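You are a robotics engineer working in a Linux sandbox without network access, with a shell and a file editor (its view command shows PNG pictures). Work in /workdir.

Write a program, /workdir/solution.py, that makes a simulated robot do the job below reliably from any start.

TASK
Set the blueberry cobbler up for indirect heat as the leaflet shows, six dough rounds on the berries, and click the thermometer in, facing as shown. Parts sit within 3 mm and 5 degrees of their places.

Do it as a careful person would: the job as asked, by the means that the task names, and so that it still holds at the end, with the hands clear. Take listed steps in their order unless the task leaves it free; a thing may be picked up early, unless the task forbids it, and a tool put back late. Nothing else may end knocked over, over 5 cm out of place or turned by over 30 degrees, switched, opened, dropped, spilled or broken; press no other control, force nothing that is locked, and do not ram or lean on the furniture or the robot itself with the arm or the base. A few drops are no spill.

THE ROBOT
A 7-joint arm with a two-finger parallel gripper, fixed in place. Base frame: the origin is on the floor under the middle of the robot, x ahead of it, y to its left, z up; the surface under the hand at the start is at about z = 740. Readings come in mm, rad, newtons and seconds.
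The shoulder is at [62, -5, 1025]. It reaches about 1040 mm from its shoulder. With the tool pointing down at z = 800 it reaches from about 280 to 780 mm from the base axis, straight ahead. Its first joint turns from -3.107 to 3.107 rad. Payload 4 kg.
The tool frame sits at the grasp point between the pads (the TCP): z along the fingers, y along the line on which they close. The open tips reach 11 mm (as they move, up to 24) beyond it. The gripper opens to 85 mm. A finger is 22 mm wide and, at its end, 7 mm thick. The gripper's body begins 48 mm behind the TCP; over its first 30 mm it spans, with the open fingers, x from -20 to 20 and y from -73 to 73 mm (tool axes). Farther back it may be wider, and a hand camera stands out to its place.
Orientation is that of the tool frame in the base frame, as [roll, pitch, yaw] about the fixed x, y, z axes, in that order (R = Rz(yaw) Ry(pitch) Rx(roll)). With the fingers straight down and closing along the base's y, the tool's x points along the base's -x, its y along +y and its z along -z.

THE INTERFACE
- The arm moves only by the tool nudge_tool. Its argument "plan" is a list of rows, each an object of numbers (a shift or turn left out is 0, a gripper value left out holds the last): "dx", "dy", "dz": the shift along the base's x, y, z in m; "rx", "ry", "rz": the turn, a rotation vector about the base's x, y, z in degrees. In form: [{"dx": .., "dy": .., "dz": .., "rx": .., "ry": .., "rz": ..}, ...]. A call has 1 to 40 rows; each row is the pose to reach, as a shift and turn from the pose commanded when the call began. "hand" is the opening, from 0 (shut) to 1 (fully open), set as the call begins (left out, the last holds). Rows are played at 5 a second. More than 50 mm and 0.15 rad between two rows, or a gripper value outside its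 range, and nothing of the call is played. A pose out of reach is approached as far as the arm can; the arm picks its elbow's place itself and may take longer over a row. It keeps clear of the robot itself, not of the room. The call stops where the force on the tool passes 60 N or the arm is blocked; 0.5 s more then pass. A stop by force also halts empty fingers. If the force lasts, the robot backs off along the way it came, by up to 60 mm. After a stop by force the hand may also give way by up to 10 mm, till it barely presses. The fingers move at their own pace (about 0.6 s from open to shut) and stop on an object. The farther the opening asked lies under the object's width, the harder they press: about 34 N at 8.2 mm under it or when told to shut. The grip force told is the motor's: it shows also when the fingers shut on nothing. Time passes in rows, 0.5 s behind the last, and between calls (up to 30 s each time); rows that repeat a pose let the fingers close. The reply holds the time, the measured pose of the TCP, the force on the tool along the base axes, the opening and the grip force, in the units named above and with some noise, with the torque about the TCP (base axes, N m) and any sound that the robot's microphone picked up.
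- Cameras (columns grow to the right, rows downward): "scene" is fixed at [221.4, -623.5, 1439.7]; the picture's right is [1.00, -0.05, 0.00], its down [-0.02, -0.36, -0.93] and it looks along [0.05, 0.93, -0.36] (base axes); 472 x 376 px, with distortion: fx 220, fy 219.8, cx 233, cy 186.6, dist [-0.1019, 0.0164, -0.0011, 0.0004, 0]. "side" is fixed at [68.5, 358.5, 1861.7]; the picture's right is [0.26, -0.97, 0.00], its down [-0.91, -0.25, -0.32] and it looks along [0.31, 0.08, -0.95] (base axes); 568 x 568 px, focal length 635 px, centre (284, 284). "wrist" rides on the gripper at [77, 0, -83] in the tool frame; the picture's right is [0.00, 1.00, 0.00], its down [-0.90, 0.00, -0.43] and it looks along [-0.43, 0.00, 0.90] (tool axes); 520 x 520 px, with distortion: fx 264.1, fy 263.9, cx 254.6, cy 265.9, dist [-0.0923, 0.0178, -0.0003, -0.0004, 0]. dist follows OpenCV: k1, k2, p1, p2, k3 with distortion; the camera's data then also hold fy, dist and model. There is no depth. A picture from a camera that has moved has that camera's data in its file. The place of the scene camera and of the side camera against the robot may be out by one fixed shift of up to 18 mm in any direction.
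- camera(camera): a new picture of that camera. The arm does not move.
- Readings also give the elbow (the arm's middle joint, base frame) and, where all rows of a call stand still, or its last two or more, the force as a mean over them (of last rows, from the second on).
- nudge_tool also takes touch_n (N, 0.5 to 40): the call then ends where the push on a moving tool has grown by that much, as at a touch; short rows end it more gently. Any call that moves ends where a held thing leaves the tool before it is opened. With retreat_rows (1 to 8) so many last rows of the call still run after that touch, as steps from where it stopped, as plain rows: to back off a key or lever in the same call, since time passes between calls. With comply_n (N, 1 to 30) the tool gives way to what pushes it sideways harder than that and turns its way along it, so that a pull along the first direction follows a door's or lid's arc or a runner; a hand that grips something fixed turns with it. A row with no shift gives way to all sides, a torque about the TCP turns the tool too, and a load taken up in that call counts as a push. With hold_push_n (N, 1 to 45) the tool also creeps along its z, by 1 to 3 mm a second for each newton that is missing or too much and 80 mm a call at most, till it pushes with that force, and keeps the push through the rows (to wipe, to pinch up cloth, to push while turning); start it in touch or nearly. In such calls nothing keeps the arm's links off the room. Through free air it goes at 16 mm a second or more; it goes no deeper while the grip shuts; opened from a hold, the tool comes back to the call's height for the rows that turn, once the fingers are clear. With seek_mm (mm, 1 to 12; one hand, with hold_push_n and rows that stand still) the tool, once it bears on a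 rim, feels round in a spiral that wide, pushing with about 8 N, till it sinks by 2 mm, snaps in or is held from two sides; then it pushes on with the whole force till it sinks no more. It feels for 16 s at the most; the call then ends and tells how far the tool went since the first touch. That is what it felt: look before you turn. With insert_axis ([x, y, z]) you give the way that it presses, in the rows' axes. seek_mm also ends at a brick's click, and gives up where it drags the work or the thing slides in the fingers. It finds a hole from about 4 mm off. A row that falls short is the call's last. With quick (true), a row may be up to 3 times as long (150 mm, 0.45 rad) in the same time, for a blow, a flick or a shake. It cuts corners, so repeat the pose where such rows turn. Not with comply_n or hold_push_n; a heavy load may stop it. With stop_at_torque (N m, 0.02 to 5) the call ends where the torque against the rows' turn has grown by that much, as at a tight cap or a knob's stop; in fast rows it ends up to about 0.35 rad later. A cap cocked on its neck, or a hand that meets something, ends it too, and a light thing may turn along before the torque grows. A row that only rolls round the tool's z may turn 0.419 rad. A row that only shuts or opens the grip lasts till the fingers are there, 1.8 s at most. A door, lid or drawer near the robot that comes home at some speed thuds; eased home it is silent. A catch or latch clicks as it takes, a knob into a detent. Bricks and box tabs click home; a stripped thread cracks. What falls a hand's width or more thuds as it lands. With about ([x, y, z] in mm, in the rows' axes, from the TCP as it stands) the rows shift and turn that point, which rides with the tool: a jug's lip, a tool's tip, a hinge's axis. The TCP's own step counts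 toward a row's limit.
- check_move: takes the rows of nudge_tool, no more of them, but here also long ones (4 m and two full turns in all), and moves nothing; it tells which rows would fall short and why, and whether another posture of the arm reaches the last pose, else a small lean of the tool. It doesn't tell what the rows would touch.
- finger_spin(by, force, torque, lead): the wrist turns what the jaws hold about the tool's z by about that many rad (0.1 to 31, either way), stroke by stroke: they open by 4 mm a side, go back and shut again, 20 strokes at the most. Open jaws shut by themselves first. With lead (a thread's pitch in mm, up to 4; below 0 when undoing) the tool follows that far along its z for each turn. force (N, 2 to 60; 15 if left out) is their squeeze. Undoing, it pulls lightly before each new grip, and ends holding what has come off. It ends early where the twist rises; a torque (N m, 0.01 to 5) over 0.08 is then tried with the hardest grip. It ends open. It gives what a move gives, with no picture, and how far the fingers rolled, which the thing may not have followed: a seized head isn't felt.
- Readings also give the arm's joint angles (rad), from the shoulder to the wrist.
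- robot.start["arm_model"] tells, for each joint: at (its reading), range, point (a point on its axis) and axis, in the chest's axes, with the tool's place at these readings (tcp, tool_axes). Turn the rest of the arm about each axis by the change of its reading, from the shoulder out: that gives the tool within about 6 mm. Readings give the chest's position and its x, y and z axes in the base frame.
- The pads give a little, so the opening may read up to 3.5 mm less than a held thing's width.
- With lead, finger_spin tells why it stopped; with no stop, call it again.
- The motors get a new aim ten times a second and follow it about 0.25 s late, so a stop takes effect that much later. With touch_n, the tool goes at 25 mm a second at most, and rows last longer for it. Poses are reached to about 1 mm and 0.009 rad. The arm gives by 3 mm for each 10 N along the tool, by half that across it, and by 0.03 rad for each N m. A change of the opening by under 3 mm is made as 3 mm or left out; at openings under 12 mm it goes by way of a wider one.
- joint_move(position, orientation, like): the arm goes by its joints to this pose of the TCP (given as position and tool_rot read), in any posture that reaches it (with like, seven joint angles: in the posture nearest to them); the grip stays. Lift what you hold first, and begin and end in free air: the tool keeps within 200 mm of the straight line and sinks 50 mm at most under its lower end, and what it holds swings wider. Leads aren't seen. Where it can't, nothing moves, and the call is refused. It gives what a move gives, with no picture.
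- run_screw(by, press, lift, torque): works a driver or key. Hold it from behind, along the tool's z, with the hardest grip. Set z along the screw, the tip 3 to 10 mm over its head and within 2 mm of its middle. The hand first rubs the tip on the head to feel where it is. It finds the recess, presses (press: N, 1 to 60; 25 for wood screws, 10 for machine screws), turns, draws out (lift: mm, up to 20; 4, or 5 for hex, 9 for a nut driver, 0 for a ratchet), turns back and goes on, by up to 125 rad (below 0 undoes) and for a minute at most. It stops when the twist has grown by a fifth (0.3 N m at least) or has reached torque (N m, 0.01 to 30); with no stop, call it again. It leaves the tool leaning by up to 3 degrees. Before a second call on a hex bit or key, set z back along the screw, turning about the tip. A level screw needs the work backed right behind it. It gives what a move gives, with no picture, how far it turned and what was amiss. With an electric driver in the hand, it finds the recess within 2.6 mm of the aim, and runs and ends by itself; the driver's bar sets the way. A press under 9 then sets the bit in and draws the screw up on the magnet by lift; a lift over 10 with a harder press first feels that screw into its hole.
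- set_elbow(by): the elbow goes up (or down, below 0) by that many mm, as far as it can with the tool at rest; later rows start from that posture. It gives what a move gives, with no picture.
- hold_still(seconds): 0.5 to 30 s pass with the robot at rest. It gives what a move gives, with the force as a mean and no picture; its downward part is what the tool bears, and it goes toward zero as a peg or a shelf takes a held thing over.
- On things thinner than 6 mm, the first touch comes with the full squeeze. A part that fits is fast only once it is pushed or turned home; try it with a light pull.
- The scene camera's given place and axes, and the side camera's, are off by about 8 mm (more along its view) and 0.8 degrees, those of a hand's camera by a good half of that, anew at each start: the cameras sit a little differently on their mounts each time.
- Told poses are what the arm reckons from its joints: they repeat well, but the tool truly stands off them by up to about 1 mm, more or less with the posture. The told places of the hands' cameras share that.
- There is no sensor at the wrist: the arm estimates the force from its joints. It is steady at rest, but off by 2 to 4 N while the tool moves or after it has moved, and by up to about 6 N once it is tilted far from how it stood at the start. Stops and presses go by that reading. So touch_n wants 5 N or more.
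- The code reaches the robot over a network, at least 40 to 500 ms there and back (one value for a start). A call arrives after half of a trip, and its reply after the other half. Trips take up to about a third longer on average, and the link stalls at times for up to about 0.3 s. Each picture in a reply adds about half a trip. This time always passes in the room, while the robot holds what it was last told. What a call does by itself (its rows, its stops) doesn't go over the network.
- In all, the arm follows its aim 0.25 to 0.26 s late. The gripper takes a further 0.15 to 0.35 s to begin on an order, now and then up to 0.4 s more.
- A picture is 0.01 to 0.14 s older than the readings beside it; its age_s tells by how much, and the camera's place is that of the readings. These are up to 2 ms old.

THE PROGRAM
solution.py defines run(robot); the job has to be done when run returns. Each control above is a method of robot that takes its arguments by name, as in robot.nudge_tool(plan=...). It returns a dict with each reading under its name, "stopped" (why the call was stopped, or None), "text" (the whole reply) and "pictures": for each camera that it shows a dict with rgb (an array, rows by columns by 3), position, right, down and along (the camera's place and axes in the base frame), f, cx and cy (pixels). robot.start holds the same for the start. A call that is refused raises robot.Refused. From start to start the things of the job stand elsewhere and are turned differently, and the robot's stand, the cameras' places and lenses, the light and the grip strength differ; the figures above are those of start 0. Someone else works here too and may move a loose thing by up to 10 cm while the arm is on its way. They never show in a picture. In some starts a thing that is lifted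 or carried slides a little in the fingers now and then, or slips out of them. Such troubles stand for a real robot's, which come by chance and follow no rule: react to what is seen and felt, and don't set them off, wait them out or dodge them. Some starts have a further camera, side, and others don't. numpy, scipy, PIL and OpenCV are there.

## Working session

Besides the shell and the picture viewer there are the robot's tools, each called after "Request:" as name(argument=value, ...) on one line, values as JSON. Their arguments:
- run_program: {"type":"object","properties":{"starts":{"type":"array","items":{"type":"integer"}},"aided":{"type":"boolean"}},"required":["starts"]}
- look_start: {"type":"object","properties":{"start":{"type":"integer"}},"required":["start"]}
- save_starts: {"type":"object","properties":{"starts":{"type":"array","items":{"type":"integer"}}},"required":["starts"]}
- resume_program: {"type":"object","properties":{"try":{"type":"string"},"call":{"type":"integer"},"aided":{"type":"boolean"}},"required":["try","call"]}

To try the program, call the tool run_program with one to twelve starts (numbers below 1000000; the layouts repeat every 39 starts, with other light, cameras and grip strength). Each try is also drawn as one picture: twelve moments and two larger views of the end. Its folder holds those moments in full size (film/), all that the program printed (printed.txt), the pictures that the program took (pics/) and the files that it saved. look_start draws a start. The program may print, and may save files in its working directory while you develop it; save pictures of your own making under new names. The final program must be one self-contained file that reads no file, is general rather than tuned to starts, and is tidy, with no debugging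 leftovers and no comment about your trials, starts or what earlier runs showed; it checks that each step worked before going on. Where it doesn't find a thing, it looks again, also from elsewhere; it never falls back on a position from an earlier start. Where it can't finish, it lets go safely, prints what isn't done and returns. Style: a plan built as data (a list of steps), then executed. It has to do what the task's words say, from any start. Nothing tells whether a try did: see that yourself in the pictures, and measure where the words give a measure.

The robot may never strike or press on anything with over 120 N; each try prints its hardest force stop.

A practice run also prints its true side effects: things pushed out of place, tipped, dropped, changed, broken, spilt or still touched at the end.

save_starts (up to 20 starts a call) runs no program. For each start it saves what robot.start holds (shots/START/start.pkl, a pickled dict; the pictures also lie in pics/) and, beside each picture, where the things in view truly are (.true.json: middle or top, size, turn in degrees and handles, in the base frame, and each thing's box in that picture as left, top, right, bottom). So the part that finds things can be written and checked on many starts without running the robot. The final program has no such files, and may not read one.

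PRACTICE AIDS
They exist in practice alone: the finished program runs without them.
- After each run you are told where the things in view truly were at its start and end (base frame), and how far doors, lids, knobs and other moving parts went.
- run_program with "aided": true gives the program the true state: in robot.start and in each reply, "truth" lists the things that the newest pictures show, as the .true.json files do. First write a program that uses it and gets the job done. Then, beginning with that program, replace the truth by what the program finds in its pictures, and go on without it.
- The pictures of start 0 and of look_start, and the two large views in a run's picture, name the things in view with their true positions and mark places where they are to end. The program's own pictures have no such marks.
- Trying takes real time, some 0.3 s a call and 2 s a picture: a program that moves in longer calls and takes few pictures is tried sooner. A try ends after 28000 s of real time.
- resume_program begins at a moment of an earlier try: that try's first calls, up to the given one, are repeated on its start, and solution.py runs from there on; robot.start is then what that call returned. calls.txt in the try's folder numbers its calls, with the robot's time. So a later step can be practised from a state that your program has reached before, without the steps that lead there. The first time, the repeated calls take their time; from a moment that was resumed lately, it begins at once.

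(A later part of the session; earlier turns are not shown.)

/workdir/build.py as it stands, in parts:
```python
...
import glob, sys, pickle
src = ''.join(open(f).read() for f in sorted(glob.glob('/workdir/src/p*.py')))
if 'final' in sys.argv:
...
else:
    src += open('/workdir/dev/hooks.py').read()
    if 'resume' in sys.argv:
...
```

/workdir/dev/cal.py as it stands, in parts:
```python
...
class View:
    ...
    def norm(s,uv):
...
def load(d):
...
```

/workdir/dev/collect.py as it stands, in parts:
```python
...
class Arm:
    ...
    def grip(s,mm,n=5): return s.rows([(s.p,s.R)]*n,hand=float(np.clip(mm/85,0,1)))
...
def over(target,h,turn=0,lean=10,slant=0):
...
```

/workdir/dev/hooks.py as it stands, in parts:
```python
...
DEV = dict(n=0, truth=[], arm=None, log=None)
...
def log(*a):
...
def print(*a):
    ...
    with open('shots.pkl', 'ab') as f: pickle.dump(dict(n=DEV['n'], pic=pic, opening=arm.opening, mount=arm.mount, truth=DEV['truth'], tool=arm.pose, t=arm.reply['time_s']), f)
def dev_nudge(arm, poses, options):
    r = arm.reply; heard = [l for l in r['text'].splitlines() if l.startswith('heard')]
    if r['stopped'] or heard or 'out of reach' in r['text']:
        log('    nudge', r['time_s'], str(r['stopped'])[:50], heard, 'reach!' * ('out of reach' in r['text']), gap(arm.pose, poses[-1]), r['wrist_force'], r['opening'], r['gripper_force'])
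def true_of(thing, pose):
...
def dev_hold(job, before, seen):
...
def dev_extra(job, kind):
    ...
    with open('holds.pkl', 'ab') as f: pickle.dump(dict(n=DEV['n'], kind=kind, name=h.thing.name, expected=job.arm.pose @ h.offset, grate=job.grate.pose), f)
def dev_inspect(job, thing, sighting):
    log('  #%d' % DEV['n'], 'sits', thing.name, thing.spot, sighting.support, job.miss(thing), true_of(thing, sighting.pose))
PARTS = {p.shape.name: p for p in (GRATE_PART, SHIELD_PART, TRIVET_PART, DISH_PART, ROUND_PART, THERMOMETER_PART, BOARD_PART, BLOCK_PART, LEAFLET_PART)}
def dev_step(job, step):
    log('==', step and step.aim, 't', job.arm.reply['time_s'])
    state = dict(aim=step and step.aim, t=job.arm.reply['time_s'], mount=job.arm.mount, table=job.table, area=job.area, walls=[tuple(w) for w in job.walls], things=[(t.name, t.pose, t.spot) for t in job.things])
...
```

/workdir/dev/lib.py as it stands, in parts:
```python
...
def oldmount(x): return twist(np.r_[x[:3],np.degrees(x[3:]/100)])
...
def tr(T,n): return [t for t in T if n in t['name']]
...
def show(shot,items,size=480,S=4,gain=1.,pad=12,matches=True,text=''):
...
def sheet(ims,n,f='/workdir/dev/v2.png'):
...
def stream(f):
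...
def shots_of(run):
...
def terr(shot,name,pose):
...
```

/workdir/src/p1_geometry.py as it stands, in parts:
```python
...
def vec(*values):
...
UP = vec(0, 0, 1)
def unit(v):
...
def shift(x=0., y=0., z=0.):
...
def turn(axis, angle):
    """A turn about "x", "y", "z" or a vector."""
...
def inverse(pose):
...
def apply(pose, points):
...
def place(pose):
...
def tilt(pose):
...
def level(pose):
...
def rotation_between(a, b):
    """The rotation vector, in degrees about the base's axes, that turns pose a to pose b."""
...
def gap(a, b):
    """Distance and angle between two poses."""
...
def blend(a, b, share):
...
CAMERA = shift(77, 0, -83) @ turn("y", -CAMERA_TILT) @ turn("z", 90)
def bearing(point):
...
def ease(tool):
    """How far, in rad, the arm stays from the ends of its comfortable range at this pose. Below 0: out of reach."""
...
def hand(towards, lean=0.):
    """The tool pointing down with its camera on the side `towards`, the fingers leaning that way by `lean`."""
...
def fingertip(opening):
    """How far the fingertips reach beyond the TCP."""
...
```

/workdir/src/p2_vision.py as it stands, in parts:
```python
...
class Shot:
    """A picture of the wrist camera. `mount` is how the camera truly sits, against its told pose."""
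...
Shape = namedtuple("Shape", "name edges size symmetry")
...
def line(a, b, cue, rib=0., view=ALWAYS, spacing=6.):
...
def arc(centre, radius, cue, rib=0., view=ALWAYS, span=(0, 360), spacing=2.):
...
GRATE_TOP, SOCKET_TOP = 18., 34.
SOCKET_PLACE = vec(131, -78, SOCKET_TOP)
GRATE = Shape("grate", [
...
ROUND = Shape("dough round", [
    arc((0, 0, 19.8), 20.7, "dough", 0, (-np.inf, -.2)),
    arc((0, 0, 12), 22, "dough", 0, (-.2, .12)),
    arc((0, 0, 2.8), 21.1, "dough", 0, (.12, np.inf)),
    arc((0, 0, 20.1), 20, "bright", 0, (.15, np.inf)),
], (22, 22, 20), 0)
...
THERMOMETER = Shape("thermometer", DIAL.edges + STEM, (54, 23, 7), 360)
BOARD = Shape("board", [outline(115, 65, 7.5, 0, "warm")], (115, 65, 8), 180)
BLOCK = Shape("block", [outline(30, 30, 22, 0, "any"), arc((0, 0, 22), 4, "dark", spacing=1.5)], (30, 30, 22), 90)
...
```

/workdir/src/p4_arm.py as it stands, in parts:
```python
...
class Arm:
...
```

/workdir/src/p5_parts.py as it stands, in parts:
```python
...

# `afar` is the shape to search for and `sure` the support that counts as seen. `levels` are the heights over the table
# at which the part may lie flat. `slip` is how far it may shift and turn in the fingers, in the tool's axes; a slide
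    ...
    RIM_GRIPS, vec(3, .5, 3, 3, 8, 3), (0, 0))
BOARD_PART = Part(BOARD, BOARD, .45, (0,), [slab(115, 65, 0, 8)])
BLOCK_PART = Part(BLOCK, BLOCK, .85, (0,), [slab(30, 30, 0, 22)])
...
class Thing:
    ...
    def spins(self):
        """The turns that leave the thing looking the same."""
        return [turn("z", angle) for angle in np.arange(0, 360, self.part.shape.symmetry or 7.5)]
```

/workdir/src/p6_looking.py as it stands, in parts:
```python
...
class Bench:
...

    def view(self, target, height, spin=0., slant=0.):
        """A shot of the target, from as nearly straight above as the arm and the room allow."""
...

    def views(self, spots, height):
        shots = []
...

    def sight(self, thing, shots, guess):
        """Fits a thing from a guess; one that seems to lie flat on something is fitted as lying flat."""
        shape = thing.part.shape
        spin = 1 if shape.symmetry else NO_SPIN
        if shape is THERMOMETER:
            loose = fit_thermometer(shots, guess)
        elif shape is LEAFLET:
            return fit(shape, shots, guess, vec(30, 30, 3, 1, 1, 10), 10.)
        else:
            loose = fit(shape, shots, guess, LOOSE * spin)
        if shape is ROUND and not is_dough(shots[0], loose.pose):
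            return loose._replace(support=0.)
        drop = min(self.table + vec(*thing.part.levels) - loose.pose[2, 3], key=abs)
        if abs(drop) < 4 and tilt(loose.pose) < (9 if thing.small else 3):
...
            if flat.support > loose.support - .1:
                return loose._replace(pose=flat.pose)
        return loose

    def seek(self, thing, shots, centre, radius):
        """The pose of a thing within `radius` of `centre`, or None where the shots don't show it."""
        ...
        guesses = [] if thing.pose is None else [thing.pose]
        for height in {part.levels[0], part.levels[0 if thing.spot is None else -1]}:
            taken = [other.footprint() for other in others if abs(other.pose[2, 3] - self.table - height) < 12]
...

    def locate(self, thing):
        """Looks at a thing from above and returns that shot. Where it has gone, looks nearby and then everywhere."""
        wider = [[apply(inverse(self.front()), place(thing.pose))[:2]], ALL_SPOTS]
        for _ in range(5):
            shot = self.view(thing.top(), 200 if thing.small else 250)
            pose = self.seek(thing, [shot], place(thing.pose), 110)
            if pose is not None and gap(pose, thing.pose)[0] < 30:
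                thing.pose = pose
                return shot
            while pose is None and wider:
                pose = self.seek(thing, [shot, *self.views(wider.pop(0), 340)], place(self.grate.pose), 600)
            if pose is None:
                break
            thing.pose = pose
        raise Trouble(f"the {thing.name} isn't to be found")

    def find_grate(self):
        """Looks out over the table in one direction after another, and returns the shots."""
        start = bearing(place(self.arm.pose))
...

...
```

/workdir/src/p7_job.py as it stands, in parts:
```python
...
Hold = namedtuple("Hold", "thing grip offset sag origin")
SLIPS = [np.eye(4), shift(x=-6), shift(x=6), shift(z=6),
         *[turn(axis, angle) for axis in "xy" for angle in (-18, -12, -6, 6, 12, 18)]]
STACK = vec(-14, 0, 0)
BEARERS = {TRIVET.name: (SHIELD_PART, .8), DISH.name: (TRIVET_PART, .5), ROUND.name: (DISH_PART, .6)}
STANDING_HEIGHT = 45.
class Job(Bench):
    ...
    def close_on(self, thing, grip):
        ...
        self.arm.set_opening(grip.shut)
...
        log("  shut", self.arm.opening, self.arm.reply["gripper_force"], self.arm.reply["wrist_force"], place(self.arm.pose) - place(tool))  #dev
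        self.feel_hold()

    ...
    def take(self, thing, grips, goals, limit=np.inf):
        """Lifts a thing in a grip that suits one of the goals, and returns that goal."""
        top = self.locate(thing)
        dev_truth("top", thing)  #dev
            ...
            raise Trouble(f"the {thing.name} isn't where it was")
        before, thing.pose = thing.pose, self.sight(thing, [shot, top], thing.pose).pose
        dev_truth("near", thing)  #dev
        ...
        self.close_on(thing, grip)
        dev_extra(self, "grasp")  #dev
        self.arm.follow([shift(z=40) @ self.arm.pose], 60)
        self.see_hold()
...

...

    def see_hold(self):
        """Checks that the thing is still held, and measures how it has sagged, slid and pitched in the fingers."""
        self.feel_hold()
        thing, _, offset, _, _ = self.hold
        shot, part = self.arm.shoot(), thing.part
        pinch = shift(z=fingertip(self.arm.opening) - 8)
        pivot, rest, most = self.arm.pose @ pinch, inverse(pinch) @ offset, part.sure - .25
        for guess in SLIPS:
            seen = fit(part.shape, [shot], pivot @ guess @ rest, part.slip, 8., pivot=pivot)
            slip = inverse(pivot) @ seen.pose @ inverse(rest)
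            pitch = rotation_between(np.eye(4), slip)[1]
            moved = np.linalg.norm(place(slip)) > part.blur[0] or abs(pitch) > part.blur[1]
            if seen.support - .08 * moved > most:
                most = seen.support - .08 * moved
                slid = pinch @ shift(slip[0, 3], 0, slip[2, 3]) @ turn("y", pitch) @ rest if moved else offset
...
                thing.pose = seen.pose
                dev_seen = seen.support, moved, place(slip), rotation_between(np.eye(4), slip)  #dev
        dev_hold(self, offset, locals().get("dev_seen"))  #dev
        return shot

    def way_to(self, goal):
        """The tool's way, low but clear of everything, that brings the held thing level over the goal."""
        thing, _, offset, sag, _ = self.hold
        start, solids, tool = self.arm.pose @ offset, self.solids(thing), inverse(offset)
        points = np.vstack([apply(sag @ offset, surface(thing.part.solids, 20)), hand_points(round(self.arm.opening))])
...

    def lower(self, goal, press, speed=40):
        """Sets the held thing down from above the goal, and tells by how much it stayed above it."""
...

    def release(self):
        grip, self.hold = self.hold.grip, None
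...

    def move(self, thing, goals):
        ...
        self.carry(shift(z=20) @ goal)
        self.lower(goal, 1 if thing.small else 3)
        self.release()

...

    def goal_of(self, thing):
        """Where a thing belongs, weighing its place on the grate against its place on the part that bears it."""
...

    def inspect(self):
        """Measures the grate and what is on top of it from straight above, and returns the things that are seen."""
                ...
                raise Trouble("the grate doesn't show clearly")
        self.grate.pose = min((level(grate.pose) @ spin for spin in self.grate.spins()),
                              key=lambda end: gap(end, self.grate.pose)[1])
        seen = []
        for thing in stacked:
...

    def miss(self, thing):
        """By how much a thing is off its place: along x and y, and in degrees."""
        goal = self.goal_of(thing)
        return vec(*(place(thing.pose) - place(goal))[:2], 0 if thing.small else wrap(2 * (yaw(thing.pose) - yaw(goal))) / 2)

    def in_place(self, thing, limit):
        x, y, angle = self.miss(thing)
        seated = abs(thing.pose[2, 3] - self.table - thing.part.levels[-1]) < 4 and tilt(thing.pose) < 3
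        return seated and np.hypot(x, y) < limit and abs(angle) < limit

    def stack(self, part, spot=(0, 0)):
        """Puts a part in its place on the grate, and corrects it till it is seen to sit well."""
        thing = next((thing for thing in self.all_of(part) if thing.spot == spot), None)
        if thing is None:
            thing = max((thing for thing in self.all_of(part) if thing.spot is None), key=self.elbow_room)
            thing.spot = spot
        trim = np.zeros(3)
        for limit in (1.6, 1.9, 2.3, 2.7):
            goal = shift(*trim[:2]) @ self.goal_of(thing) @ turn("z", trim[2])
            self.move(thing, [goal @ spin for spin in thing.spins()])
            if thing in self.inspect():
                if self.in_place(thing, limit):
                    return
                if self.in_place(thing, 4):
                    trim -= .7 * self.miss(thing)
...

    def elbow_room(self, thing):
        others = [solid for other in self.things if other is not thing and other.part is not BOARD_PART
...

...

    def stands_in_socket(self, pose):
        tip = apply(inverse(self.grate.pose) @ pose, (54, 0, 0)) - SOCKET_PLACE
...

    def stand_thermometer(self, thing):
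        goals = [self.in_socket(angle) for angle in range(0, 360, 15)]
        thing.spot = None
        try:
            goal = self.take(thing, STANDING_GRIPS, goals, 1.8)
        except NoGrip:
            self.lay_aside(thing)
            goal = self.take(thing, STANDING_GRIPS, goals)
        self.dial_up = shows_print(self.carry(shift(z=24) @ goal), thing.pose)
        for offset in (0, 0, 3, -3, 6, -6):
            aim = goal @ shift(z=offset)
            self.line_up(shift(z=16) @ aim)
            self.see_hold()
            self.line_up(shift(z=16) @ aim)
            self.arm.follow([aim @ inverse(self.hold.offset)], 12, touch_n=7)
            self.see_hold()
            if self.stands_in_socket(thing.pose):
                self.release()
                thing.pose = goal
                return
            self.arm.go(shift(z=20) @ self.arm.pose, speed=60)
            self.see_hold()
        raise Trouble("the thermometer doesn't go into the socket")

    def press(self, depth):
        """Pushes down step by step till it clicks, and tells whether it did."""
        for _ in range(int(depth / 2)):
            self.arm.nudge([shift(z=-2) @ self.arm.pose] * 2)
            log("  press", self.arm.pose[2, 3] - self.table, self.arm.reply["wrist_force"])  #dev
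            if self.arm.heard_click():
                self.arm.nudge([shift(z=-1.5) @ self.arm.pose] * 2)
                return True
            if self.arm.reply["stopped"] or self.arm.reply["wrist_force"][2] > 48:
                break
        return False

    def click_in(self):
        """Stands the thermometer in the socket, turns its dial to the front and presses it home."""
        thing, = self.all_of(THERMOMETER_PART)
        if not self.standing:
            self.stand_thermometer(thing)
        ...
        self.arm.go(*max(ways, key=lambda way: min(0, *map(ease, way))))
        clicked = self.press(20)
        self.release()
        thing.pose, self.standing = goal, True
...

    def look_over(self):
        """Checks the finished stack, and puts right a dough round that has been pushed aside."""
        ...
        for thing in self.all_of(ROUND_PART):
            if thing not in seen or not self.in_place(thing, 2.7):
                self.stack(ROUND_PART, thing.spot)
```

```bash
cd /workdir; python3 - <<'E'
p='src/p2_vision.py'; s=open(p).read()
s=s.replace('19.8), 20.7,','19.8), 20.75,').replace('12), 22, "dough"','12), 22.3, "dough"').replace('2.8), 21.1,','2.8), 21.15,').replace('20.1), 20, "bright"','20.1), 19.6, "bright"')
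old='BOARD = Shape("board"'
new='''COLLAR = [join(*[line(*[(x, 8 * side * np.sin(b), 8 * np.cos(b)) for b in (a, a + .2)], "any")
                 for side in (-1, 1) for a in np.arange(*span, .2)]) for x, span in ((39.5, (.4, 1.3)), (34.5, (1.9, 2.6)))]
TIP = join(*[line((52.5, 2.5 * side, 0), (55.3, .3 * side, 0), "any", spacing=.4) for side in (-1, 1)])
HELD_THERMOMETER = THERMOMETER._replace(edges=[arc((0, 0, 7), 21.3, "any", spacing=4.), *STEM[:2], *COLLAR, TIP])
'''
s=s.replace(old,new+old)
open(p,'w').write(s)
E
cat > dev/a2.py <<'E'
exec(open('/workdir/dev/lib.py').read())
np.set_printoptions(precision=1)
S=shots_of('018_start0'); H={h['n']:h for h in stream('/workdir/runs/018_start0/holds.pkl')}
for n,h in H.items():
    s=S[n]
    if h['name']=='dough round' and h['kind']!='hold':
        z=747.8 if h['kind']=='grasp' else 825.8
        g=level(h['expected']); g[2,3]=z
        f=fit(ROUND,[s],g,FLAT*NO_SPIN,8.); e=terr(s,h['name'],f.pose)
        ax=unit(s.arm[:3,1]); bx=np.cross(ax,UP)
        print(n,h['kind'],'%.2f'%f.support,e,'along x %.1f y %.1f'%(e[:3]@bx,e[:3]@ax),'lean',round(tilt(s.arm@turn('x',180))))
off=inverse(S[102].arm)@H[102]['expected']
def held(s,nom):
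    piv=s.arm@shift(z=fingertip(s.opening)-8); c=shift(*place(nom))@np.block([[s.arm[:3,:3],np.zeros((3,1))],[np.zeros(3),1]])
    F=[fit(HELD_THERMOMETER,[s],c@turn('y',d)@inverse(c)@nom,vec(2,.5,2,1,3,1),4.,(),c) for d in range(-40,41,4)]
    F.sort(key=lambda f:-f.support); out=[]
    for f in F:
        d=inverse(c)@f.pose@inverse(nom)@c; r=rotation_between(np.eye(4),d)
        if all(abs(r[1]-o[1])>3 for o in out): out.append((f.support,r[1],place(d)))
    return F[0].pose,' | '.join('%.2f %5.1f %s'%o for o in out[:3])
for n in range(102,113): print(n,held(S[n],S[n].arm@off)[1])
E
python3 dev/a2.py; python3 - <<'E'
import pickle,glob
for f in sorted(glob.glob('/workdir/runs/01[23]_start15/*.pkl')):
    d=pickle.load(open(f,'rb')); print(f[14:],type(d),list(d)[:12] if isinstance(d,dict) else len(d))
E
```

```text
40 grasp 0.44 [ 1.6  0.3 -0.2  0.   0.   0. ] along x -0.9 y 1.4 lean 12
43 down 0.51 [-1.7 -0.3 -4.2  0.   0.   2. ] along x 1.7 y 0.1 lean 14
47 grasp 0.31 [-0.3  0.6  2.8  0.   0.  17. ] along x 0.1 y -0.7 lean 45
50 down 0.46 [-0.3 -0.2 -2.2  0.   0.   9. ] along x 0.0 y -0.4 lean 45
54 grasp 0.62 [ 1.  -0.6 -0.2  0.   0.   0. ] along x 0.0 y 1.2 lean 8
58 grasp 0.52 [ 0.6  0.7 -0.2  0.   0.   0. ] along x -0.9 y 0.1 lean 6
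62 grasp 0.44 [ 0.2  0.7 -0.2  0.   0.   0. ] along x -0.7 y -0.3 lean 0
65 down 0.48 [-0.4  0.8  0.8  0.   0.   0. ] along x -0.8 y -0.4 lean 0
69 grasp 0.59 [-0.7  0.8 -0.2  0.   0.   0. ] along x -0.3 y -1.0 lean 5
72 grasp 0.61 [ 0.9  0.4 -0.2  0.   0.   0. ] along x -0.8 y 0.6 lean 3
75 grasp 0.54 [ 1.2  0.  -0.2  0.   0.   0. ] along x -0.6 y 1.0 lean 4
81 grasp 0.49 [ 1.  -0.6 -0.2  0.   0.   0. ] along x 0.0 y 1.2 lean 12
84 down 0.56 [ 1.4 -0.6  0.8  0.   0.   0. ] along x -1.2 y 0.9 lean 12
88 grasp 0.58 [-0.3 -0.6 -0.2  0.   0.   0. ] along x 0.4 y 0.5 lean 38
91 down 0.71 [-0.2 -0.9  0.8  0.   0.   0. ] along x 0.8 y 0.5 lean 35
95 grasp 0.41 [-0.   0.3 -0.2  0.   0.   0. ] along x -0.3 y -0.2 lean 3
98 down 0.44 [0.1 1.8 0.8 0.  0.  0. ] along x -1.3 y -1.2 lean 0
102 0.82   2.9 [-0.8  0.2  1.3] | 0.56  17.4 [0.2 0.1 1.4] | 0.51  13.0 [-0.2  0.1  1.6]
103 0.76   2.5 [-0.8 -0.2  1.2] | 0.67  -5.3 [ 0.3 -0.3 -0.7] | 0.45  30.0 [-1.5  0.   2.3]
104 0.88   3.7 [-1.9 -0.4  1.5] | 0.55  -4.4 [ 0.6  0.2 -1.2] | 0.49  15.0 [-1.1 -0.3  1.6]
105 0.95   2.5 [-1.6 -0.4  1.5] | 0.51   9.7 [-1.1 -0.2  1.7] | 0.49  22.3 [ 0.1 -0.3  1.2]
106 0.72   5.5 [-1.9 -0.4  2. ] | 0.52  -1.8 [ 0.6 -0.2 -0.9] | 0.52  18.2 [-0.7 -0.3  1.7]
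107 0.82   4.2 [-1.3 -0.3  1.6] | 0.60  14.7 [-1.  -0.4  2.2] | 0.53  -2.0 [ 1.  -0.1 -1. ]
108 0.88   3.8 [-1.9 -0.4  1.2] | 0.55  18.3 [-0.7 -0.3  1.1] | 0.55  12.4 [ 0.7  0.1 -0.1]
109 0.69   4.1 [-1.6 -0.5  1.1] | 0.59  -1.9 [ 0.2  0.1 -0.9] | 0.59  17.0 [-1.2 -0.6  1.8]
110 0.74   3.8 [-1.5 -0.2  1.1] | 0.67  16.1 [-1.1 -0.3  1.6] | 0.63  -5.2 [ 1.2 -0.1 -0.7]
111 0.79   1.4 [ 1.  -0.2 -1. ] | 0.72  15.5 [-1.3 -0.3  1.8] | 0.66  22.0 [ 0.1 -0.2  0.7]
112 0.58   1.2 [-1.6 -0.3  1.3] | 0.49  -6.7 [-0.3 -0.2 -0.9] | 0.44   8.9 [ 0.9 -0.3  0.3]
012_start15/u0.pkl <class 'dict'> ['stopped', 'text', 'taken', 'truth', 'pictures', 'arm']
012_start15/u1.pkl <class 'dict'> ['stopped', 'text', 'taken', 'truth', 'pictures', 'arm']
012_start15/u2.pkl <class 'dict'> ['stopped', 'text', 'taken', 'truth', 'pictures', 'arm']
013_start15/f.pkl <class 'dict'> ['stopped', 'text', 'taken', 'truth', 'pictures', 'arm']
013_start15/g.pkl <class 'dict'> ['stopped', 'text', 'taken', 'truth', 'pictures', 'arm']
013_start15/u3.pkl <class 'dict'> ['stopped', 'text', 'taken', 'truth', 'pictures', 'arm']
013_start15/u4.pkl <class 'dict'> ['stopped', 'text', 'taken', 'truth', 'pictures', 'arm']
013_start15/u5.pkl <class 'dict'> ['stopped', 'text', 'taken', 'truth', 'pictures', 'arm']
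013_start15/u6.pkl <class 'dict'> ['stopped', 'text', 'taken', 'truth', 'pictures', 'arm']
013_start15/u7.pkl <class 'dict'> ['stopped', 'text', 'taken', 'truth', 'pictures', 'arm']
```

```bash
cd /workdir; cat > dev/ed.py <<'E'
def sub(p, old, new, end=None):
    s=open(p).read()
    if end is not None:
        i=s.index(old); j=s.index(end,i) if end else len(s); s=s[:i]+new+s[j:]
    else:
        assert old in s, old; s=s.replace(old,new)
    open(p,'w').write(s)
P1,P2,PC,P3,P4,P5,P6,P7,P8=sorted(__import__('glob').glob('/workdir/src/p*.py'))
HK='/workdir/dev/hooks.py'
E
python3 - <<'E'
exec(open('/workdir/dev/ed.py').read())
sub(P2,'HELD_THERMOMETER = THERMOMETER._replace(edges=[arc((0, 0, 7), 21.3,','HELD_THERMOMETER = THERMOMETER._replace(edges=[arc((0, 0, 7), 21,')
E
cat > dev/a4.py <<'E'
exec(open('/workdir/dev/lib.py').read())
np.set_printoptions(precision=1)
S=shots_of('018_start0'); H={h['n']:h for h in stream('/workdir/runs/018_start0/holds.pkl')}
off=inverse(S[102].arm)@H[102]['expected']
def held(s,nom):
    c=s.tool@shift(z=fingertip(s.opening)-8)
    F=[fit(HELD_THERMOMETER,[s],c@turn('y',d)@inverse(c)@nom,vec(2,.5,2,1,3,1),5.,(),c) for d in range(-40,41,4)]
    F.sort(key=lambda f:-f.support); out=[]
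    for f in F:
        d=inverse(c)@f.pose@inverse(nom)@c; r=rotation_between(np.eye(4),d)
        if all(abs(r[1]-o[1])>3 for o in out): out.append((f.support,r[1],place(d)))
    return F[0].pose,' | '.join('%.2f %5.1f %s'%o for o in out[:2])
for n in range(102,113):
    p,txt=held(S[n],S[n].arm@off); tip=apply(p,(54,0,0))-apply(S[n].arm@off,(54,0,0))
    so=H[102]['grate']@shift(*SOCKET_PLACE); f=fit(SOCKET,[S[n]],so,vec(2,2,.01,.01,.01,.01),6.)
    print(n,txt,'tip',tip,'socket %.2f'%f.support,place(f.pose)-place(so))
m=oldmount(np.array([-2.04,2.88,4.19,-0.03,-0.14,0.74])); ims=[]
for f in sorted(glob.glob('/workdir/runs/01[23]_start15/u*.pkl')):
    d=pickle.load(open(f,'rb')); s=Shot(d['pictures']['wrist'],46,m); s.truth=d['truth']
    p,txt=held(s,s.tool@off); t=tr(s.truth,'thermo')
    print(f[-6:],txt,terr(s,'thermometer',p)[:3],'stem tilt %.1f'%np.degrees(np.arccos(-p[2,0])),t[0]['tilt']); ims.append(show(s,[(HELD_THERMOMETER,p)],size=330,text=f[-6:]))
sheet(ims,4)
E
python3 dev/a4.py
```

```text
102 0.73   1.5 [ 0.3  0.2 -0.4] | 0.56  11.0 [-0.2  0.1 -0.7] tip [ 0.1 -0.4  1.8] socket 0.00 [0. 0. 0.]
103 0.71   0.9 [ 0.4 -0.2 -0.4] | 0.69  -5.9 [ 1.4 -0.3 -1. ] tip [ 0.1 -0.1  1.3] socket 0.00 [0. 0. 0.]
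104 0.83   0.7 [-0.3 -0.3 -0.6] | 0.67  -3.4 [ 0.7 -0.2 -1.2] tip [-0.2 -0.7  0.6] socket 0.69 [0.3 0.1 0. ]
105 0.92   1.2 [-0.8 -0.2  0.2] | 0.51   9.2 [-1.2 -0.3 -0. ] tip [-0.3 -0.3  0.3] socket 0.53 [0.2 0.5 0. ]
106 0.73   3.0 [-0.9 -0.4  0.1] | 0.60  -1.2 [ 0.4 -0.3 -0.8] tip [ 0.5 -2.1  0. ] socket 0.39 [0.3 1.5 0. ]
107 0.81   3.5 [-0.9 -0.4  0.4] | 0.66   0.4 [ 0.1 -0.3 -0.2] tip [-0.  -2.3 -0.3] socket 0.64 [0.1 0.7 0. ]
108 0.81   2.9 [-1.5 -0.4 -0. ] | 0.57  -4.7 [ 1.5  0.3 -1.8] tip [-0.  -1.6  0.6] socket 0.59 [0.3 0.8 0. ]
109 0.70   3.5 [-1.2 -0.7 -0.1] | 0.64   0.3 [-0.4 -0.5 -0.6] tip [ 0.9 -2.4  0.2] socket 0.46 [0.4 1.2 0. ]
110 0.77   4.0 [-1.3 -0.3 -0. ] | 0.66  10.7 [ 0.9 -0.2 -2.2] tip [-0.1 -2.8  0.2] socket 0.67 [0.3 1.1 0. ]
111 0.76   4.7 [-1.3 -0.3 -0. ] | 0.70  -2.1 [ 0.1 -0.2 -1. ] tip [-0.3 -3.3 -0.6] socket 0.46 [0.2 1.4 0. ]
112 0.60  -1.2 [-0.2 -0.3 -0.2] | 0.49  -7.0 [ 0.8 -0.3 -0.8] tip [0.5 1.2 0.5] socket 0.46 [0.1 1.4 0. ]
u0.pkl 0.52  29.4 [ 0.1 -0.1  1.4] | 0.52  15.4 [ 1.5 -0.1 -0.7] [-8.8  1.4  1. ] stem tilt 30.3 2
u1.pkl 0.48  16.1 [ 1.7 -0.2 -0.8] | 0.46  29.8 [ 0.6 -0.2  1. ] [-7.9  0.7  2.1] stem tilt 17.5 1
u2.pkl 0.52  15.1 [ 1.   0.1 -1.4] | 0.47  27.7 [ 0.8  0.3 -0.3] [-7.5  1.1  1.9] stem tilt 16.5 2
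u3.pkl 0.39  10.9 [-0.7 -0.4  0. ] | 0.35  21.1 [-0.2 -0.3 -0.3] [-34.7  11.2  40.5] stem tilt 13.5 2
u4.pkl 0.41 -11.7 [ 0.3 -0.2  0.1] | 0.40 -33.4 [ 0.4 -0.1  0.4] [ 0.2 -0.1 57.5] stem tilt 28.4 2
u5.pkl 0.49  10.2 [ 0.4 -0.4 -0.4] | 0.30  40.1 [ 1.1  0.2 -0.8] [-0.3 -6.6 19.2] stem tilt 50.3 2
u6.pkl 0.43  12.2 [-0.4 -0.6  0.5] | 0.43  15.4 [-1.1 -0.6  0.5] [-0.1 -6.5 18.7] stem tilt 52.4 1
u7.pkl 0.31 -22.0 [-0.4 -0.2  0.2] | 0.30  -8.1 [-1.2  0.1 -0.7] [-2.5  0.6 17.9] stem tilt 17.8 1
```

```bash
cd /workdir; python3 - <<'E'
exec(open('/workdir/dev/ed.py').read())
sub(P2,'SOCKET_PLACE = vec(131, -78,','SOCKET_PLACE = vec(130.5, -78,')
sub(P5,'# `afar` is','''# `afar` is the shape to search for, `held` the one to follow in the fingers, and `sure` the support that counts as
# seen. `levels` are the heights over the table at which the part may lie flat; the last is the one in the stack.
Part = namedtuple("Part", "shape afar sure levels solids grips held", defaults=((), None))

GRATE_PART = Part(GRATE, GRATE, .5, (0,), [
    slab(146, 96, 0, GRATE_TOP), slab(10.5, 10.5, 0, SOCKET_TOP, 10.5, at=SOCKET_PLACE[:2]),
    *[slab(14, 14, 0, 26, at=(x - 14, y)) for x in (-110, 110) for y in (-75, 75)]])
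SHIELD_PART = Part(SHIELD, SHIELD, .7, (0, 18), [slab(115, 80, 0, 3, 10), slab(115, 80, 0, 20, 10, 3)],
                   SHIELD_GRIPS, SHIELD)
TRIVET_PART = Part(TRIVET, TRIVET, .7, (0, 22), [slab(109.5, 74.5, 0, 30)], TRIVET_GRIPS, TRIVET)
DISH_PART = Part(DISH, DISH, .48, (0, 52), [
    slab(88, 59, 0, 34, 20), slab(94, 65.5, 0, 50.5, 24, 5.7), *[slab(15, 28, 42, 50, at=(x, 0)) for x in (-112, 112)]],
    DISH_GRIPS, DISH)
ROUND_PART = Part(ROUND, ROUND_FROM_AFAR, .5, (0, 8, 18, 86), [slab(22, 22, 0, 20, 22)], ROUND_GRIPS)
THERMOMETER_PART = Part(THERMOMETER, DIAL, .62, (7.7, 15.7, 25.7), [
    slab(23, 23, -7.5, 7.5, 23), slab(16, 4, -4, 4, at=(39, 0)), slab(3, 8, -7.5, 7.5, at=(37, 0))],
    RIM_GRIPS, HELD_THERMOMETER)
''','BOARD_PART')
sub(P6,'    def view(self','''    def view(self, target, height, spin=0., slant=0., aside=0.):
        """A shot of the target, from as nearly straight above as the arm and the room allow."""
        azimuth = bearing(target)
        sideways = turn("z", azimuth)[:3, 1]
        for outward in (0, 6, -6, 12, -12, 18, -18, 24, -24, 30, 36, 42):
            for more in (0, 35, -35):
                tool = turn(sideways, -outward) @ hand(azimuth + spin + more, 10 + slant)
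                sight = (tool @ turn("y", -10))[:3, 2]
                tool[:3, 3] = target - height * sight + aside * sideways - apply(tool, place(CAMERA))
                if ease(tool) > .03 and self.room([tool]) > 25:
                    self.travel(tool)
                    return self.arm.shoot()
        raise Trouble("there is no way to look there")

''','    def views')
sub(P6,'    def sight(self','''    def sight(self, thing, shots, guess):
        """Fits a thing from a guess; one that seems to lie flat on something is fitted as lying flat."""
        shape = thing.part.shape
        spin = 1 if shape.symmetry else NO_SPIN
        if shape is THERMOMETER:
            loose = fit_thermometer(shots, guess)
        elif shape is LEAFLET:
            return fit(shape, shots, guess, vec(30, 30, 3, 1, 1, 10), 10.)
        else:
            loose = fit(shape, shots, guess, LOOSE * spin)
        if shape is ROUND and not is_dough(shots[0], loose.pose):
            return loose._replace(support=0.)
        drop = min(self.table + vec(*thing.part.levels) - loose.pose[2, 3], key=abs)
        if abs(drop) < 4 and tilt(loose.pose) < (9 if thing.small else 3):
            flat = fit(shape, shots, shift(z=drop) @ level(loose.pose), FLAT * spin, 3.)
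            if flat.support > loose.support - .1:
                return loose._replace(pose=flat.pose)
        return loose

''','    def seek')
sub(P6,"for height in {part.levels[0], part.levels[0 if thing.spot is None else -1]}:","for height in part.levels[:1] if thing.pose is None else part.levels:")
sub(P6,'    def locate(self','''    def locate(self, thing):
        """Looks at a thing from above and returns the shots. Where it has gone, looks nearby and then everywhere."""
        wider = [[apply(inverse(self.front()), place(thing.pose))[:2]], ALL_SPOTS]
        for _ in range(5):
            shots = ([self.view(thing.top(), 190, aside=aside) for aside in (-60, 60)] if thing.small
                     else [self.view(thing.top(), 250)])
            pose = self.seek(thing, shots, place(thing.pose), 110)
            if pose is not None and gap(pose, thing.pose)[0] < 30:
                thing.pose = pose
                return shots
            while pose is None and wider:
                pose = self.seek(thing, shots + self.views(wider.pop(0), 340), place(self.grate.pose), 600)
            if pose is None:
                break
            thing.pose = pose
        raise Trouble(f"the {thing.name} isn't to be found")

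''','    def find_grate')
sub(P7,'SLIPS = [','''SLIPS = [np.eye(4), shift(x=-6), shift(x=6), shift(z=6), *[turn("x", angle) for angle in (-18, -12, -6, 6, 12, 18)],
         *[turn("y", sign * angle) for angle in range(4, 41, 4) for sign in (-1, 1)]]
''','STACK = ')
sub(P7,'''        self.hold = Hold(thing, grip, inverse(self.arm.pose) @ thing.pose, np.eye(4), thing.pose)
''','''        x, _, z = place(inverse(self.arm.pose) @ tool)
        self.hold = Hold(thing, grip, shift(x, 0, z) @ inverse(grip.tool), np.eye(4), thing.pose)
''')
sub(P7,'top = self.locate(thing)','shots = self.locate(thing)')
sub(P7,'self.sight(thing, [shot, top], thing.pose)','self.sight(thing, [shot, *shots], thing.pose)')
sub(P7,'    def see_hold','''    def see_hold(self):
        """Checks that the thing is still held, and measures how it has sagged, slid and pitched in the fingers."""
        self.feel_hold()
        thing, _, offset, _, _ = self.hold
        if thing.part.held is None:
            return None
        shot, most = self.arm.shoot(), thing.part.sure - .25
        pinch = shift(z=fingertip(self.arm.opening) - 8)
        pivot, rest = self.arm.pose @ pinch, inverse(pinch) @ offset
        freedom = vec(2, .5, 2, 1, 3, 1) if thing.small else vec(3, .5, 3, 5, 5, .5)
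        for guess in SLIPS:
            seen = fit(thing.part.held, [shot], pivot @ guess @ rest, freedom, 5. if thing.small else 8., pivot=pivot)
            slip = inverse(pivot) @ seen.pose @ inverse(rest)
            pitch = rotation_between(np.eye(4), slip)[1]
            moved = np.linalg.norm(place(slip)) > 2.7 or abs(pitch) > 3
            if seen.support - .08 * moved > most:
                most = seen.support - .08 * moved
                slid = pinch @ shift(slip[0, 3], 0, slip[2, 3]) @ turn("y", pitch) @ rest if moved else offset
                self.hold = self.hold._replace(offset=slid, sag=pinch @ slip @ rest @ inverse(slid))
                thing.pose = seen.pose
                dev_seen = seen.support, moved, place(slip), rotation_between(np.eye(4), slip)  #dev
        dev_hold(self, offset, locals().get("dev_seen"))  #dev
        return shot

''','    def way_to')
sub(P7,'    def lower(self','''    def lower(self, goal):
        """Sets the held thing down from above the goal. A round that proves to have slid is moved over."""
        thing = self.hold.thing
        for _ in range(3):
            self.line_up(shift(z=8) @ goal)
            self.arm.follow([shift(z=-1 if thing.small else -3) @ goal @ inverse(self.hold.offset)], 40, touch_n=10)
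            self.feel_hold()
            log("  lowered", place(self.arm.pose @ self.hold.offset) - place(goal), self.arm.reply["wrist_force"][2])  #dev
            if thing.part is not ROUND_PART:
                break
            seen = fit(ROUND, [self.arm.shoot()], goal, FLAT * NO_SPIN, 12.)
            slide = (place(seen.pose) - place(goal)) @ np.cross(self.arm.pose[:3, 1], UP)
            log("  #%d down" % DEV["n"], seen.support, slide, true_of(thing, goal))  #dev
            if seen.support < .35 or abs(slide) < 2:
                break
            self.hold = self.hold._replace(offset=inverse(self.arm.pose) @ seen.pose)
            self.arm.follow([shift(z=6) @ self.arm.pose], 40)

''','    def release')
sub(P7,'self.lower(goal, 1 if thing.small else 3)','self.lower(goal)')
sub(P7,'        dev_extra(self, "grasp")  #dev\n','')
sub(P7,'    def goal_of','''    def places_of(self, thing):
        """Where a thing belongs: going by the grate, and going by the part that bears it."""
        by_grate = self.grate.pose @ shift(*STACK + (*thing.spot, thing.part.levels[-1]))
        if thing.name not in BEARERS:
            return by_grate, by_grate
        bearer, = self.all_of(BEARERS[thing.name])
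        by_bearer = level(bearer.turned_like(by_grate)) @ shift(*thing.spot)
        by_bearer[2, 3] = by_grate[2, 3]
        return by_grate, by_bearer

''','    def inspect')
sub(P7,'''        self.grate.pose = min((level(grate.pose) @ spin for spin in self.grate.spins()),
                              key=lambda end: gap(end, self.grate.pose)[1])
''','''        self.grate.pose = level(Thing(GRATE_PART, grate.pose).turned_like(self.grate.pose))
''')
sub(P5,'''        return [turn("z", angle) for angle in np.arange(0, 360, self.part.shape.symmetry or 7.5)]
''','''        return [turn("z", angle) for angle in np.arange(0, 360, self.part.shape.symmetry or 7.5)]

    def turned_like(self, other):
        """Of the poses that leave the thing looking the same, the one nearest to the other pose."""
        return min((self.pose @ spin for spin in self.spins()), key=lambda pose: gap(pose, other)[1])
''')
sub(P7,'    def miss(self','''    def miss(self, thing):
        """How far a thing is off its places at worst; a large part is judged where the rounds will lie."""
        points = [(0, 0, 0)] if thing.small else [(x, y, 0) for x in (-56, 56) for y in (-28, 28)]
        return max(np.linalg.norm(apply(thing.turned_like(goal), points) - apply(goal, points), axis=1).max()
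                   for goal in self.places_of(thing))

    def stack(self, part, spot=(0, 0)):
        """Puts a part in its place on the grate, and corrects it till it is seen to sit well."""
        thing = next((thing for thing in self.all_of(part) if thing.spot == spot), None)
        if thing is None:
            thing = max((thing for thing in self.all_of(part) if thing.spot is None), key=self.elbow_room)
            thing.spot = spot
        trim = np.zeros(3)
        for limit in (2.4, 2.5, 2.6, 2.7) if thing.small else (1.8, 2., 2.3, 2.6):
            goal = blend(*self.places_of(thing), .7)
            self.move(thing, [shift(*trim) @ goal @ spin for spin in thing.spins()])
            if thing in self.inspect():
                if self.miss(thing) < limit:
                    return
                if self.miss(thing) < 4:
                    trim[:2] += (place(blend(*self.places_of(thing), .7)) - place(thing.pose))[:2] / 2
        raise Trouble(f"the {thing.name} doesn't come to sit in its place")

''','    def elbow_room')
sub(P7,'BEARERS = {TRIVET.name: (SHIELD_PART, .8), DISH.name: (TRIVET_PART, .5), ROUND.name: (DISH_PART, .6)}','BEARERS = {TRIVET.name: SHIELD_PART, DISH.name: TRIVET_PART, ROUND.name: DISH_PART}')
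sub(P7,'not self.in_place(thing, 2.7)','self.miss(thing) > 2.8')
sub(P7,'    def stands_in_socket','''    def stand_thermometer(self, thing):
        """Takes the lying thermometer by its rim and stands its peg in the socket, feeling for the hole if need be."""
        goals = [self.in_socket(angle) for angle in range(0, 360, 15)]
        try:
            goal = self.take(thing, STANDING_GRIPS, goals, 1.8)
        except NoGrip:
            self.lay_aside(thing)
            goal = self.take(thing, STANDING_GRIPS, goals)
        shot = self.carry(shift(z=24) @ goal)
        self.dial_up = shows_print(shot, thing.pose)
        expected = self.grate.pose @ shift(*SOCKET_PLACE)
        socket = fit(SOCKET, [shot], expected, vec(2, 2, .01, .01, .01, .01))
        log("  socket", socket.support, place(socket.pose) - place(expected), self.dial_up)  #dev
        if socket.support > .5:
            goal = shift(*place(socket.pose) - place(expected)) @ goal
        for aside in (0, 0, 3, -3, 6, -6):
            aim = goal @ shift(z=aside)
            self.line_up(shift(z=15) @ aim)
            self.arm.follow([aim @ inverse(self.hold.offset)], 12, touch_n=7)
            self.see_hold()
            tip = apply(thing.pose, (55, 0, 0)) - apply(goal, (STANDING_HEIGHT, 0, 0))
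            log("  tip", tip, tilt(thing.pose @ inverse(UPRIGHT)))  #dev
            if np.hypot(*tip[:2]) < 6 and tip[2] < -5.5 and tilt(thing.pose @ inverse(UPRIGHT)) < 12:
                self.release()
                thing.pose = goal
                return
            self.arm.go(shift(z=20) @ self.arm.pose, speed=60)
            self.see_hold()
        raise Trouble("the thermometer doesn't go into the socket")

    def press(self, depth):
        """Pushes down step by step, by `depth` at most, till it clicks, and tells whether it did."""
        floor = self.arm.pose[2, 3] - depth
        for _ in range(30):
            self.arm.nudge([shift(z=-2) @ self.arm.pose] * 2)
            log("  press", self.arm.pose[2, 3] - self.table, self.arm.reply["wrist_force"])  #dev
            if self.arm.heard_click():
                self.arm.nudge([shift(z=-1.5) @ self.arm.pose] * 2)
                return True
            if self.arm.reply["stopped"] or self.arm.reply["wrist_force"][2] > 50 or self.arm.pose[2, 3] < floor:
                break
        return False

    def poke_home(self, thing, grip):
        """Presses on the standing thermometer with the shut fingers, and tells whether it is home."""
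        self.arm.set_opening(0)
        on_top = shift(z=16) @ thing.pose @ grip.tool
        self.travel(shift(z=25) @ on_top)
        touched = not self.arm.follow([shift(z=-14) @ on_top], 20, touch_n=8)
        sunk = on_top[2, 3] - self.arm.pose[2, 3]
        log("  poke", touched, sunk)  #dev
        clicked = touched and self.press(22)
        self.arm.go(shift(z=60) @ self.arm.pose)
        return clicked or touched and sunk > 5.5

''','    def click_in')
sub(P7,'''        clicked = self.press(20)
''','''        clicked = self.press(16)
        self.release()
        thing.pose, self.standing = goal, True
        if not clicked and not self.poke_home(thing, grip):
            raise Trouble("the thermometer doesn't click in")

''','    def look_over')
sub(HK,"sighting.support, job.miss(thing),","sighting.support, 'miss', job.miss(thing), (place(thing.pose) - place(job.places_of(thing)[0]))[:2],")
sub(HK,"def dev_inspect(job, thing, sighting):\n","def dev_inspect(job, thing, sighting):\n    DEV.setdefault('seen', {}); key = (thing.name, thing.spot); m = job.miss(thing)\n    if abs(DEV['seen'].get(key, -9) - m) < .5 and sighting.support > thing.part.sure: return\n    DEV['seen'][key] = m\n")
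sub(HK,"def dev_nudge(arm, poses, options):\n","def dev_nudge(arm, poses, options):\n    if arm.reply['elbow'][2] < 1080 and gap(poses[0], poses[-1])[0] > 30: log('    elbow', arm.reply['elbow'], arm.joints)\n")
E
cat > dev/rep.py <<'E'
"""rep.py RUNPREFIX [-v]: compact report of runs"""
import glob,sys,re,pickle,numpy as np,os
np.set_printoptions(precision=1,suppress=True,linewidth=200)
for d in sorted(glob.glob('/workdir/runs/'+sys.argv[1]+'*')):
    if not os.path.exists(d+'/log.txt'): print(d,'no log'); continue
    L=open(d+'/log.txt').read().splitlines(); print('#####',d[14:],L[-2][:60] if len(L)>1 else '')
    step=''; 
    for l in L:
        show=False
        if l.startswith('=='): step=l[3:28]; moves=0; continue
        m=re.search(r'err \[(.*?)\]',l); e=np.array(m.group(1).split(),float) if m else None
        if l.startswith('!!') and 'Done' not in l or re.search('nudge|lost|elbow|refused|poke',l) and 'snap' not in l: show=True
        if ' hold ' in l and ('True' in l or 'None' in l or (e is not None and abs(e).max()>3)): show=True
        if re.search(r'#\d+ near',l) and e is not None and abs(e).max()>2: show=True
        if ' sits ' in l and float(l.split('miss ')[1].split()[0])>1.8: show=True
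        if '  grip ' in l and (max(map(float,l.split('(')[1].strip(')').split()))>1.1): show=True
        if ' down ' in l and abs(float(l.split()[3]))>1.7: show=True
        if '  way ' in l and float(l.split()[-1])<10: show=True
        if '  tip ' in l or '  socket ' in l: show=True
        if show: print(step[4:].ljust(20),l.strip()[:150])
E
python3 build.py
```

```text
(no output)
```

Request:
run_program(starts=[15,3], aided=true)

```text
start 15: the program ran to its end; ended at 746 s after 390 calls; force stops 0; side effects: none; picture: runs/019_start15/film.png
truly, at the start (base frame, mm): iron baking grate middle [452.0, -446.0, 757.0], turned -178.0 degrees; heat shield middle [723.0, -450.0, 750.0], turned -95.0 degrees; wire trivet middle [43.0, -476.0, 755.0], turned -18.0 degrees; blueberry dish middle [130.0, -229.0, 766.0], turned 179.0 degrees; dough round middle [514.0, -202.0, 758.0], turned -178.0 degrees; dough round middle [408.0, -192.0, 758.0], turned -56.0 degrees; dough round middle [306.0, -181.0, 754.0], turned 155.0 degrees; dough round middle [517.0, -287.0, 758.0], turned -178.0 degrees; dough round middle [440.0, -279.0, 758.0], turned -86.0 degrees; dough round middle [321.0, -281.0, 757.0], turned -49.0 degrees; grate thermometer middle [608.0, -242.0, 748.0], turned 155.0 degrees; floured board middle [439.0, -242.0, 744.0], turned -178.0 degrees; leaflet middle [495.0, -688.0, 873.0], turned 180.0 degrees
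truly, at the end (base frame, mm): iron baking grate middle [452.0, -446.0, 757.0], turned -178.0 degrees; heat shield middle [465.0, -445.0, 767.0], turned 2.0 degrees; wire trivet middle [465.0, -444.0, 776.0], turned 2.0 degrees; blueberry dish middle [466.0, -445.0, 817.0], turned 2.0 degrees; dough round middle [466.0, -473.0, 835.0], turned 116.0 degrees; dough round middle [408.0, -418.0, 835.0], turned -159.0 degrees; dough round middle [465.0, -416.0, 835.0], turned 104.0 degrees; dough round middle [411.0, -474.0, 835.0], turned 170.0 degrees; dough round middle [523.0, -470.0, 835.0], turned 178.0 degrees; dough round middle [521.0, -415.0, 835.0], turned -76.0 degrees; grate thermometer middle [319.0, -373.0, 798.0], turned -178.0 degrees; floured board middle [440.0, -242.0, 744.0], turned -178.0 degrees; leaflet middle [495.0, -688.0, 873.0], turned 180.0 degrees; wooden block middle [685.0, -225.0, 751.0], turned -180.0 degrees
Trouble with the trivet in the shield: the trivet isn't in the fingers.
Trouble with the thermometer clicked in, facing the front: the thermometer doesn't go into the socket.
Done.

start 3: the program ran to its end; ended at 407 s after 184 calls; force stops 0; side effects: none; picture: runs/019_start3/film.png
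truly, at the start (base frame, mm): iron baking grate middle [452.0, -446.0, 757.0], turned 177.0 degrees; heat shield middle [763.0, -410.0, 750.0], turned -86.0 degrees; wire trivet middle [146.0, -566.0, 755.0], turned -121.0 degrees; blueberry dish middle [204.0, -243.0, 766.0], turned 174.0 degrees; dough round middle [588.0, -182.0, 756.0], turned -6.0 degrees; dough round middle [481.0, -210.0, 758.0], turned -160.0 degrees; dough round middle [389.0, -185.0, 758.0], turned -49.0 degrees; dough round middle [598.0, -281.0, 757.0], turned 90.0 degrees; dough round middle [468.0, -293.0, 758.0], turned 88.0 degrees; dough round middle [401.0, -280.0, 758.0], turned -68.0 degrees; grate thermometer middle [841.0, -329.0, 767.0], turned 105.0 degrees; floured board middle [479.0, -247.0, 744.0], turned 177.0 degrees; wooden block middle [735.0, -225.0, 751.0], turned -180.0 degrees
truly, at the end (base frame, mm): iron baking grate middle [452.0, -446.0, 757.0], turned 177.0 degrees; heat shield middle [763.0, -410.0, 750.0], turned -86.0 degrees; wire trivet middle [146.0, -566.0, 755.0], turned -121.0 degrees; blueberry dish middle [204.0, -243.0, 766.0], turned 174.0 degrees; dough round middle [588.0, -182.0, 756.0], turned -6.0 degrees; dough round middle [481.0, -210.0, 758.0], turned -160.0 degrees; dough round middle [389.0, -185.0, 758.0], turned -49.0 degrees; dough round middle [598.0, -281.0, 757.0], turned 90.0 degrees; dough round middle [468.0, -293.0, 758.0], turned 88.0 degrees; dough round middle [401.0, -280.0, 758.0], turned -68.0 degrees; grate thermometer middle [841.0, -329.0, 767.0], turned 105.0 degrees; floured board middle [479.0, -247.0, 744.0], turned 177.0 degrees; leaflet middle [503.0, -680.0, 873.0], turned 179.0 degrees; wooden block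 middle [735.0, -225.0, 751.0], turned -180.0 degrees
Trouble with finding the grate and the parts: a dough round isn't to be found.
Trouble with finding the grate and the parts: a dough round isn't to be found.
Trouble with finding the grate and the parts: a dough round isn't to be found.
Trouble with finding the grate and the parts: a dough round isn't to be found.
Trouble with finding the grate and the parts: a dough round isn't to be found.
Trouble with finding the grate and the parts: a dough round isn't to be found.
Not done: finding the grate and the parts; freeing the parts to be lifted; the heat shield on the grate; the trivet in the shield; the dish on the trivet; the front middle dough round; the front left dough round; the front right dough round; the back middle dough round; the back left dough round; the back right dough round; the thermometer clicked in, facing the front; the last look over the cobbler.
```

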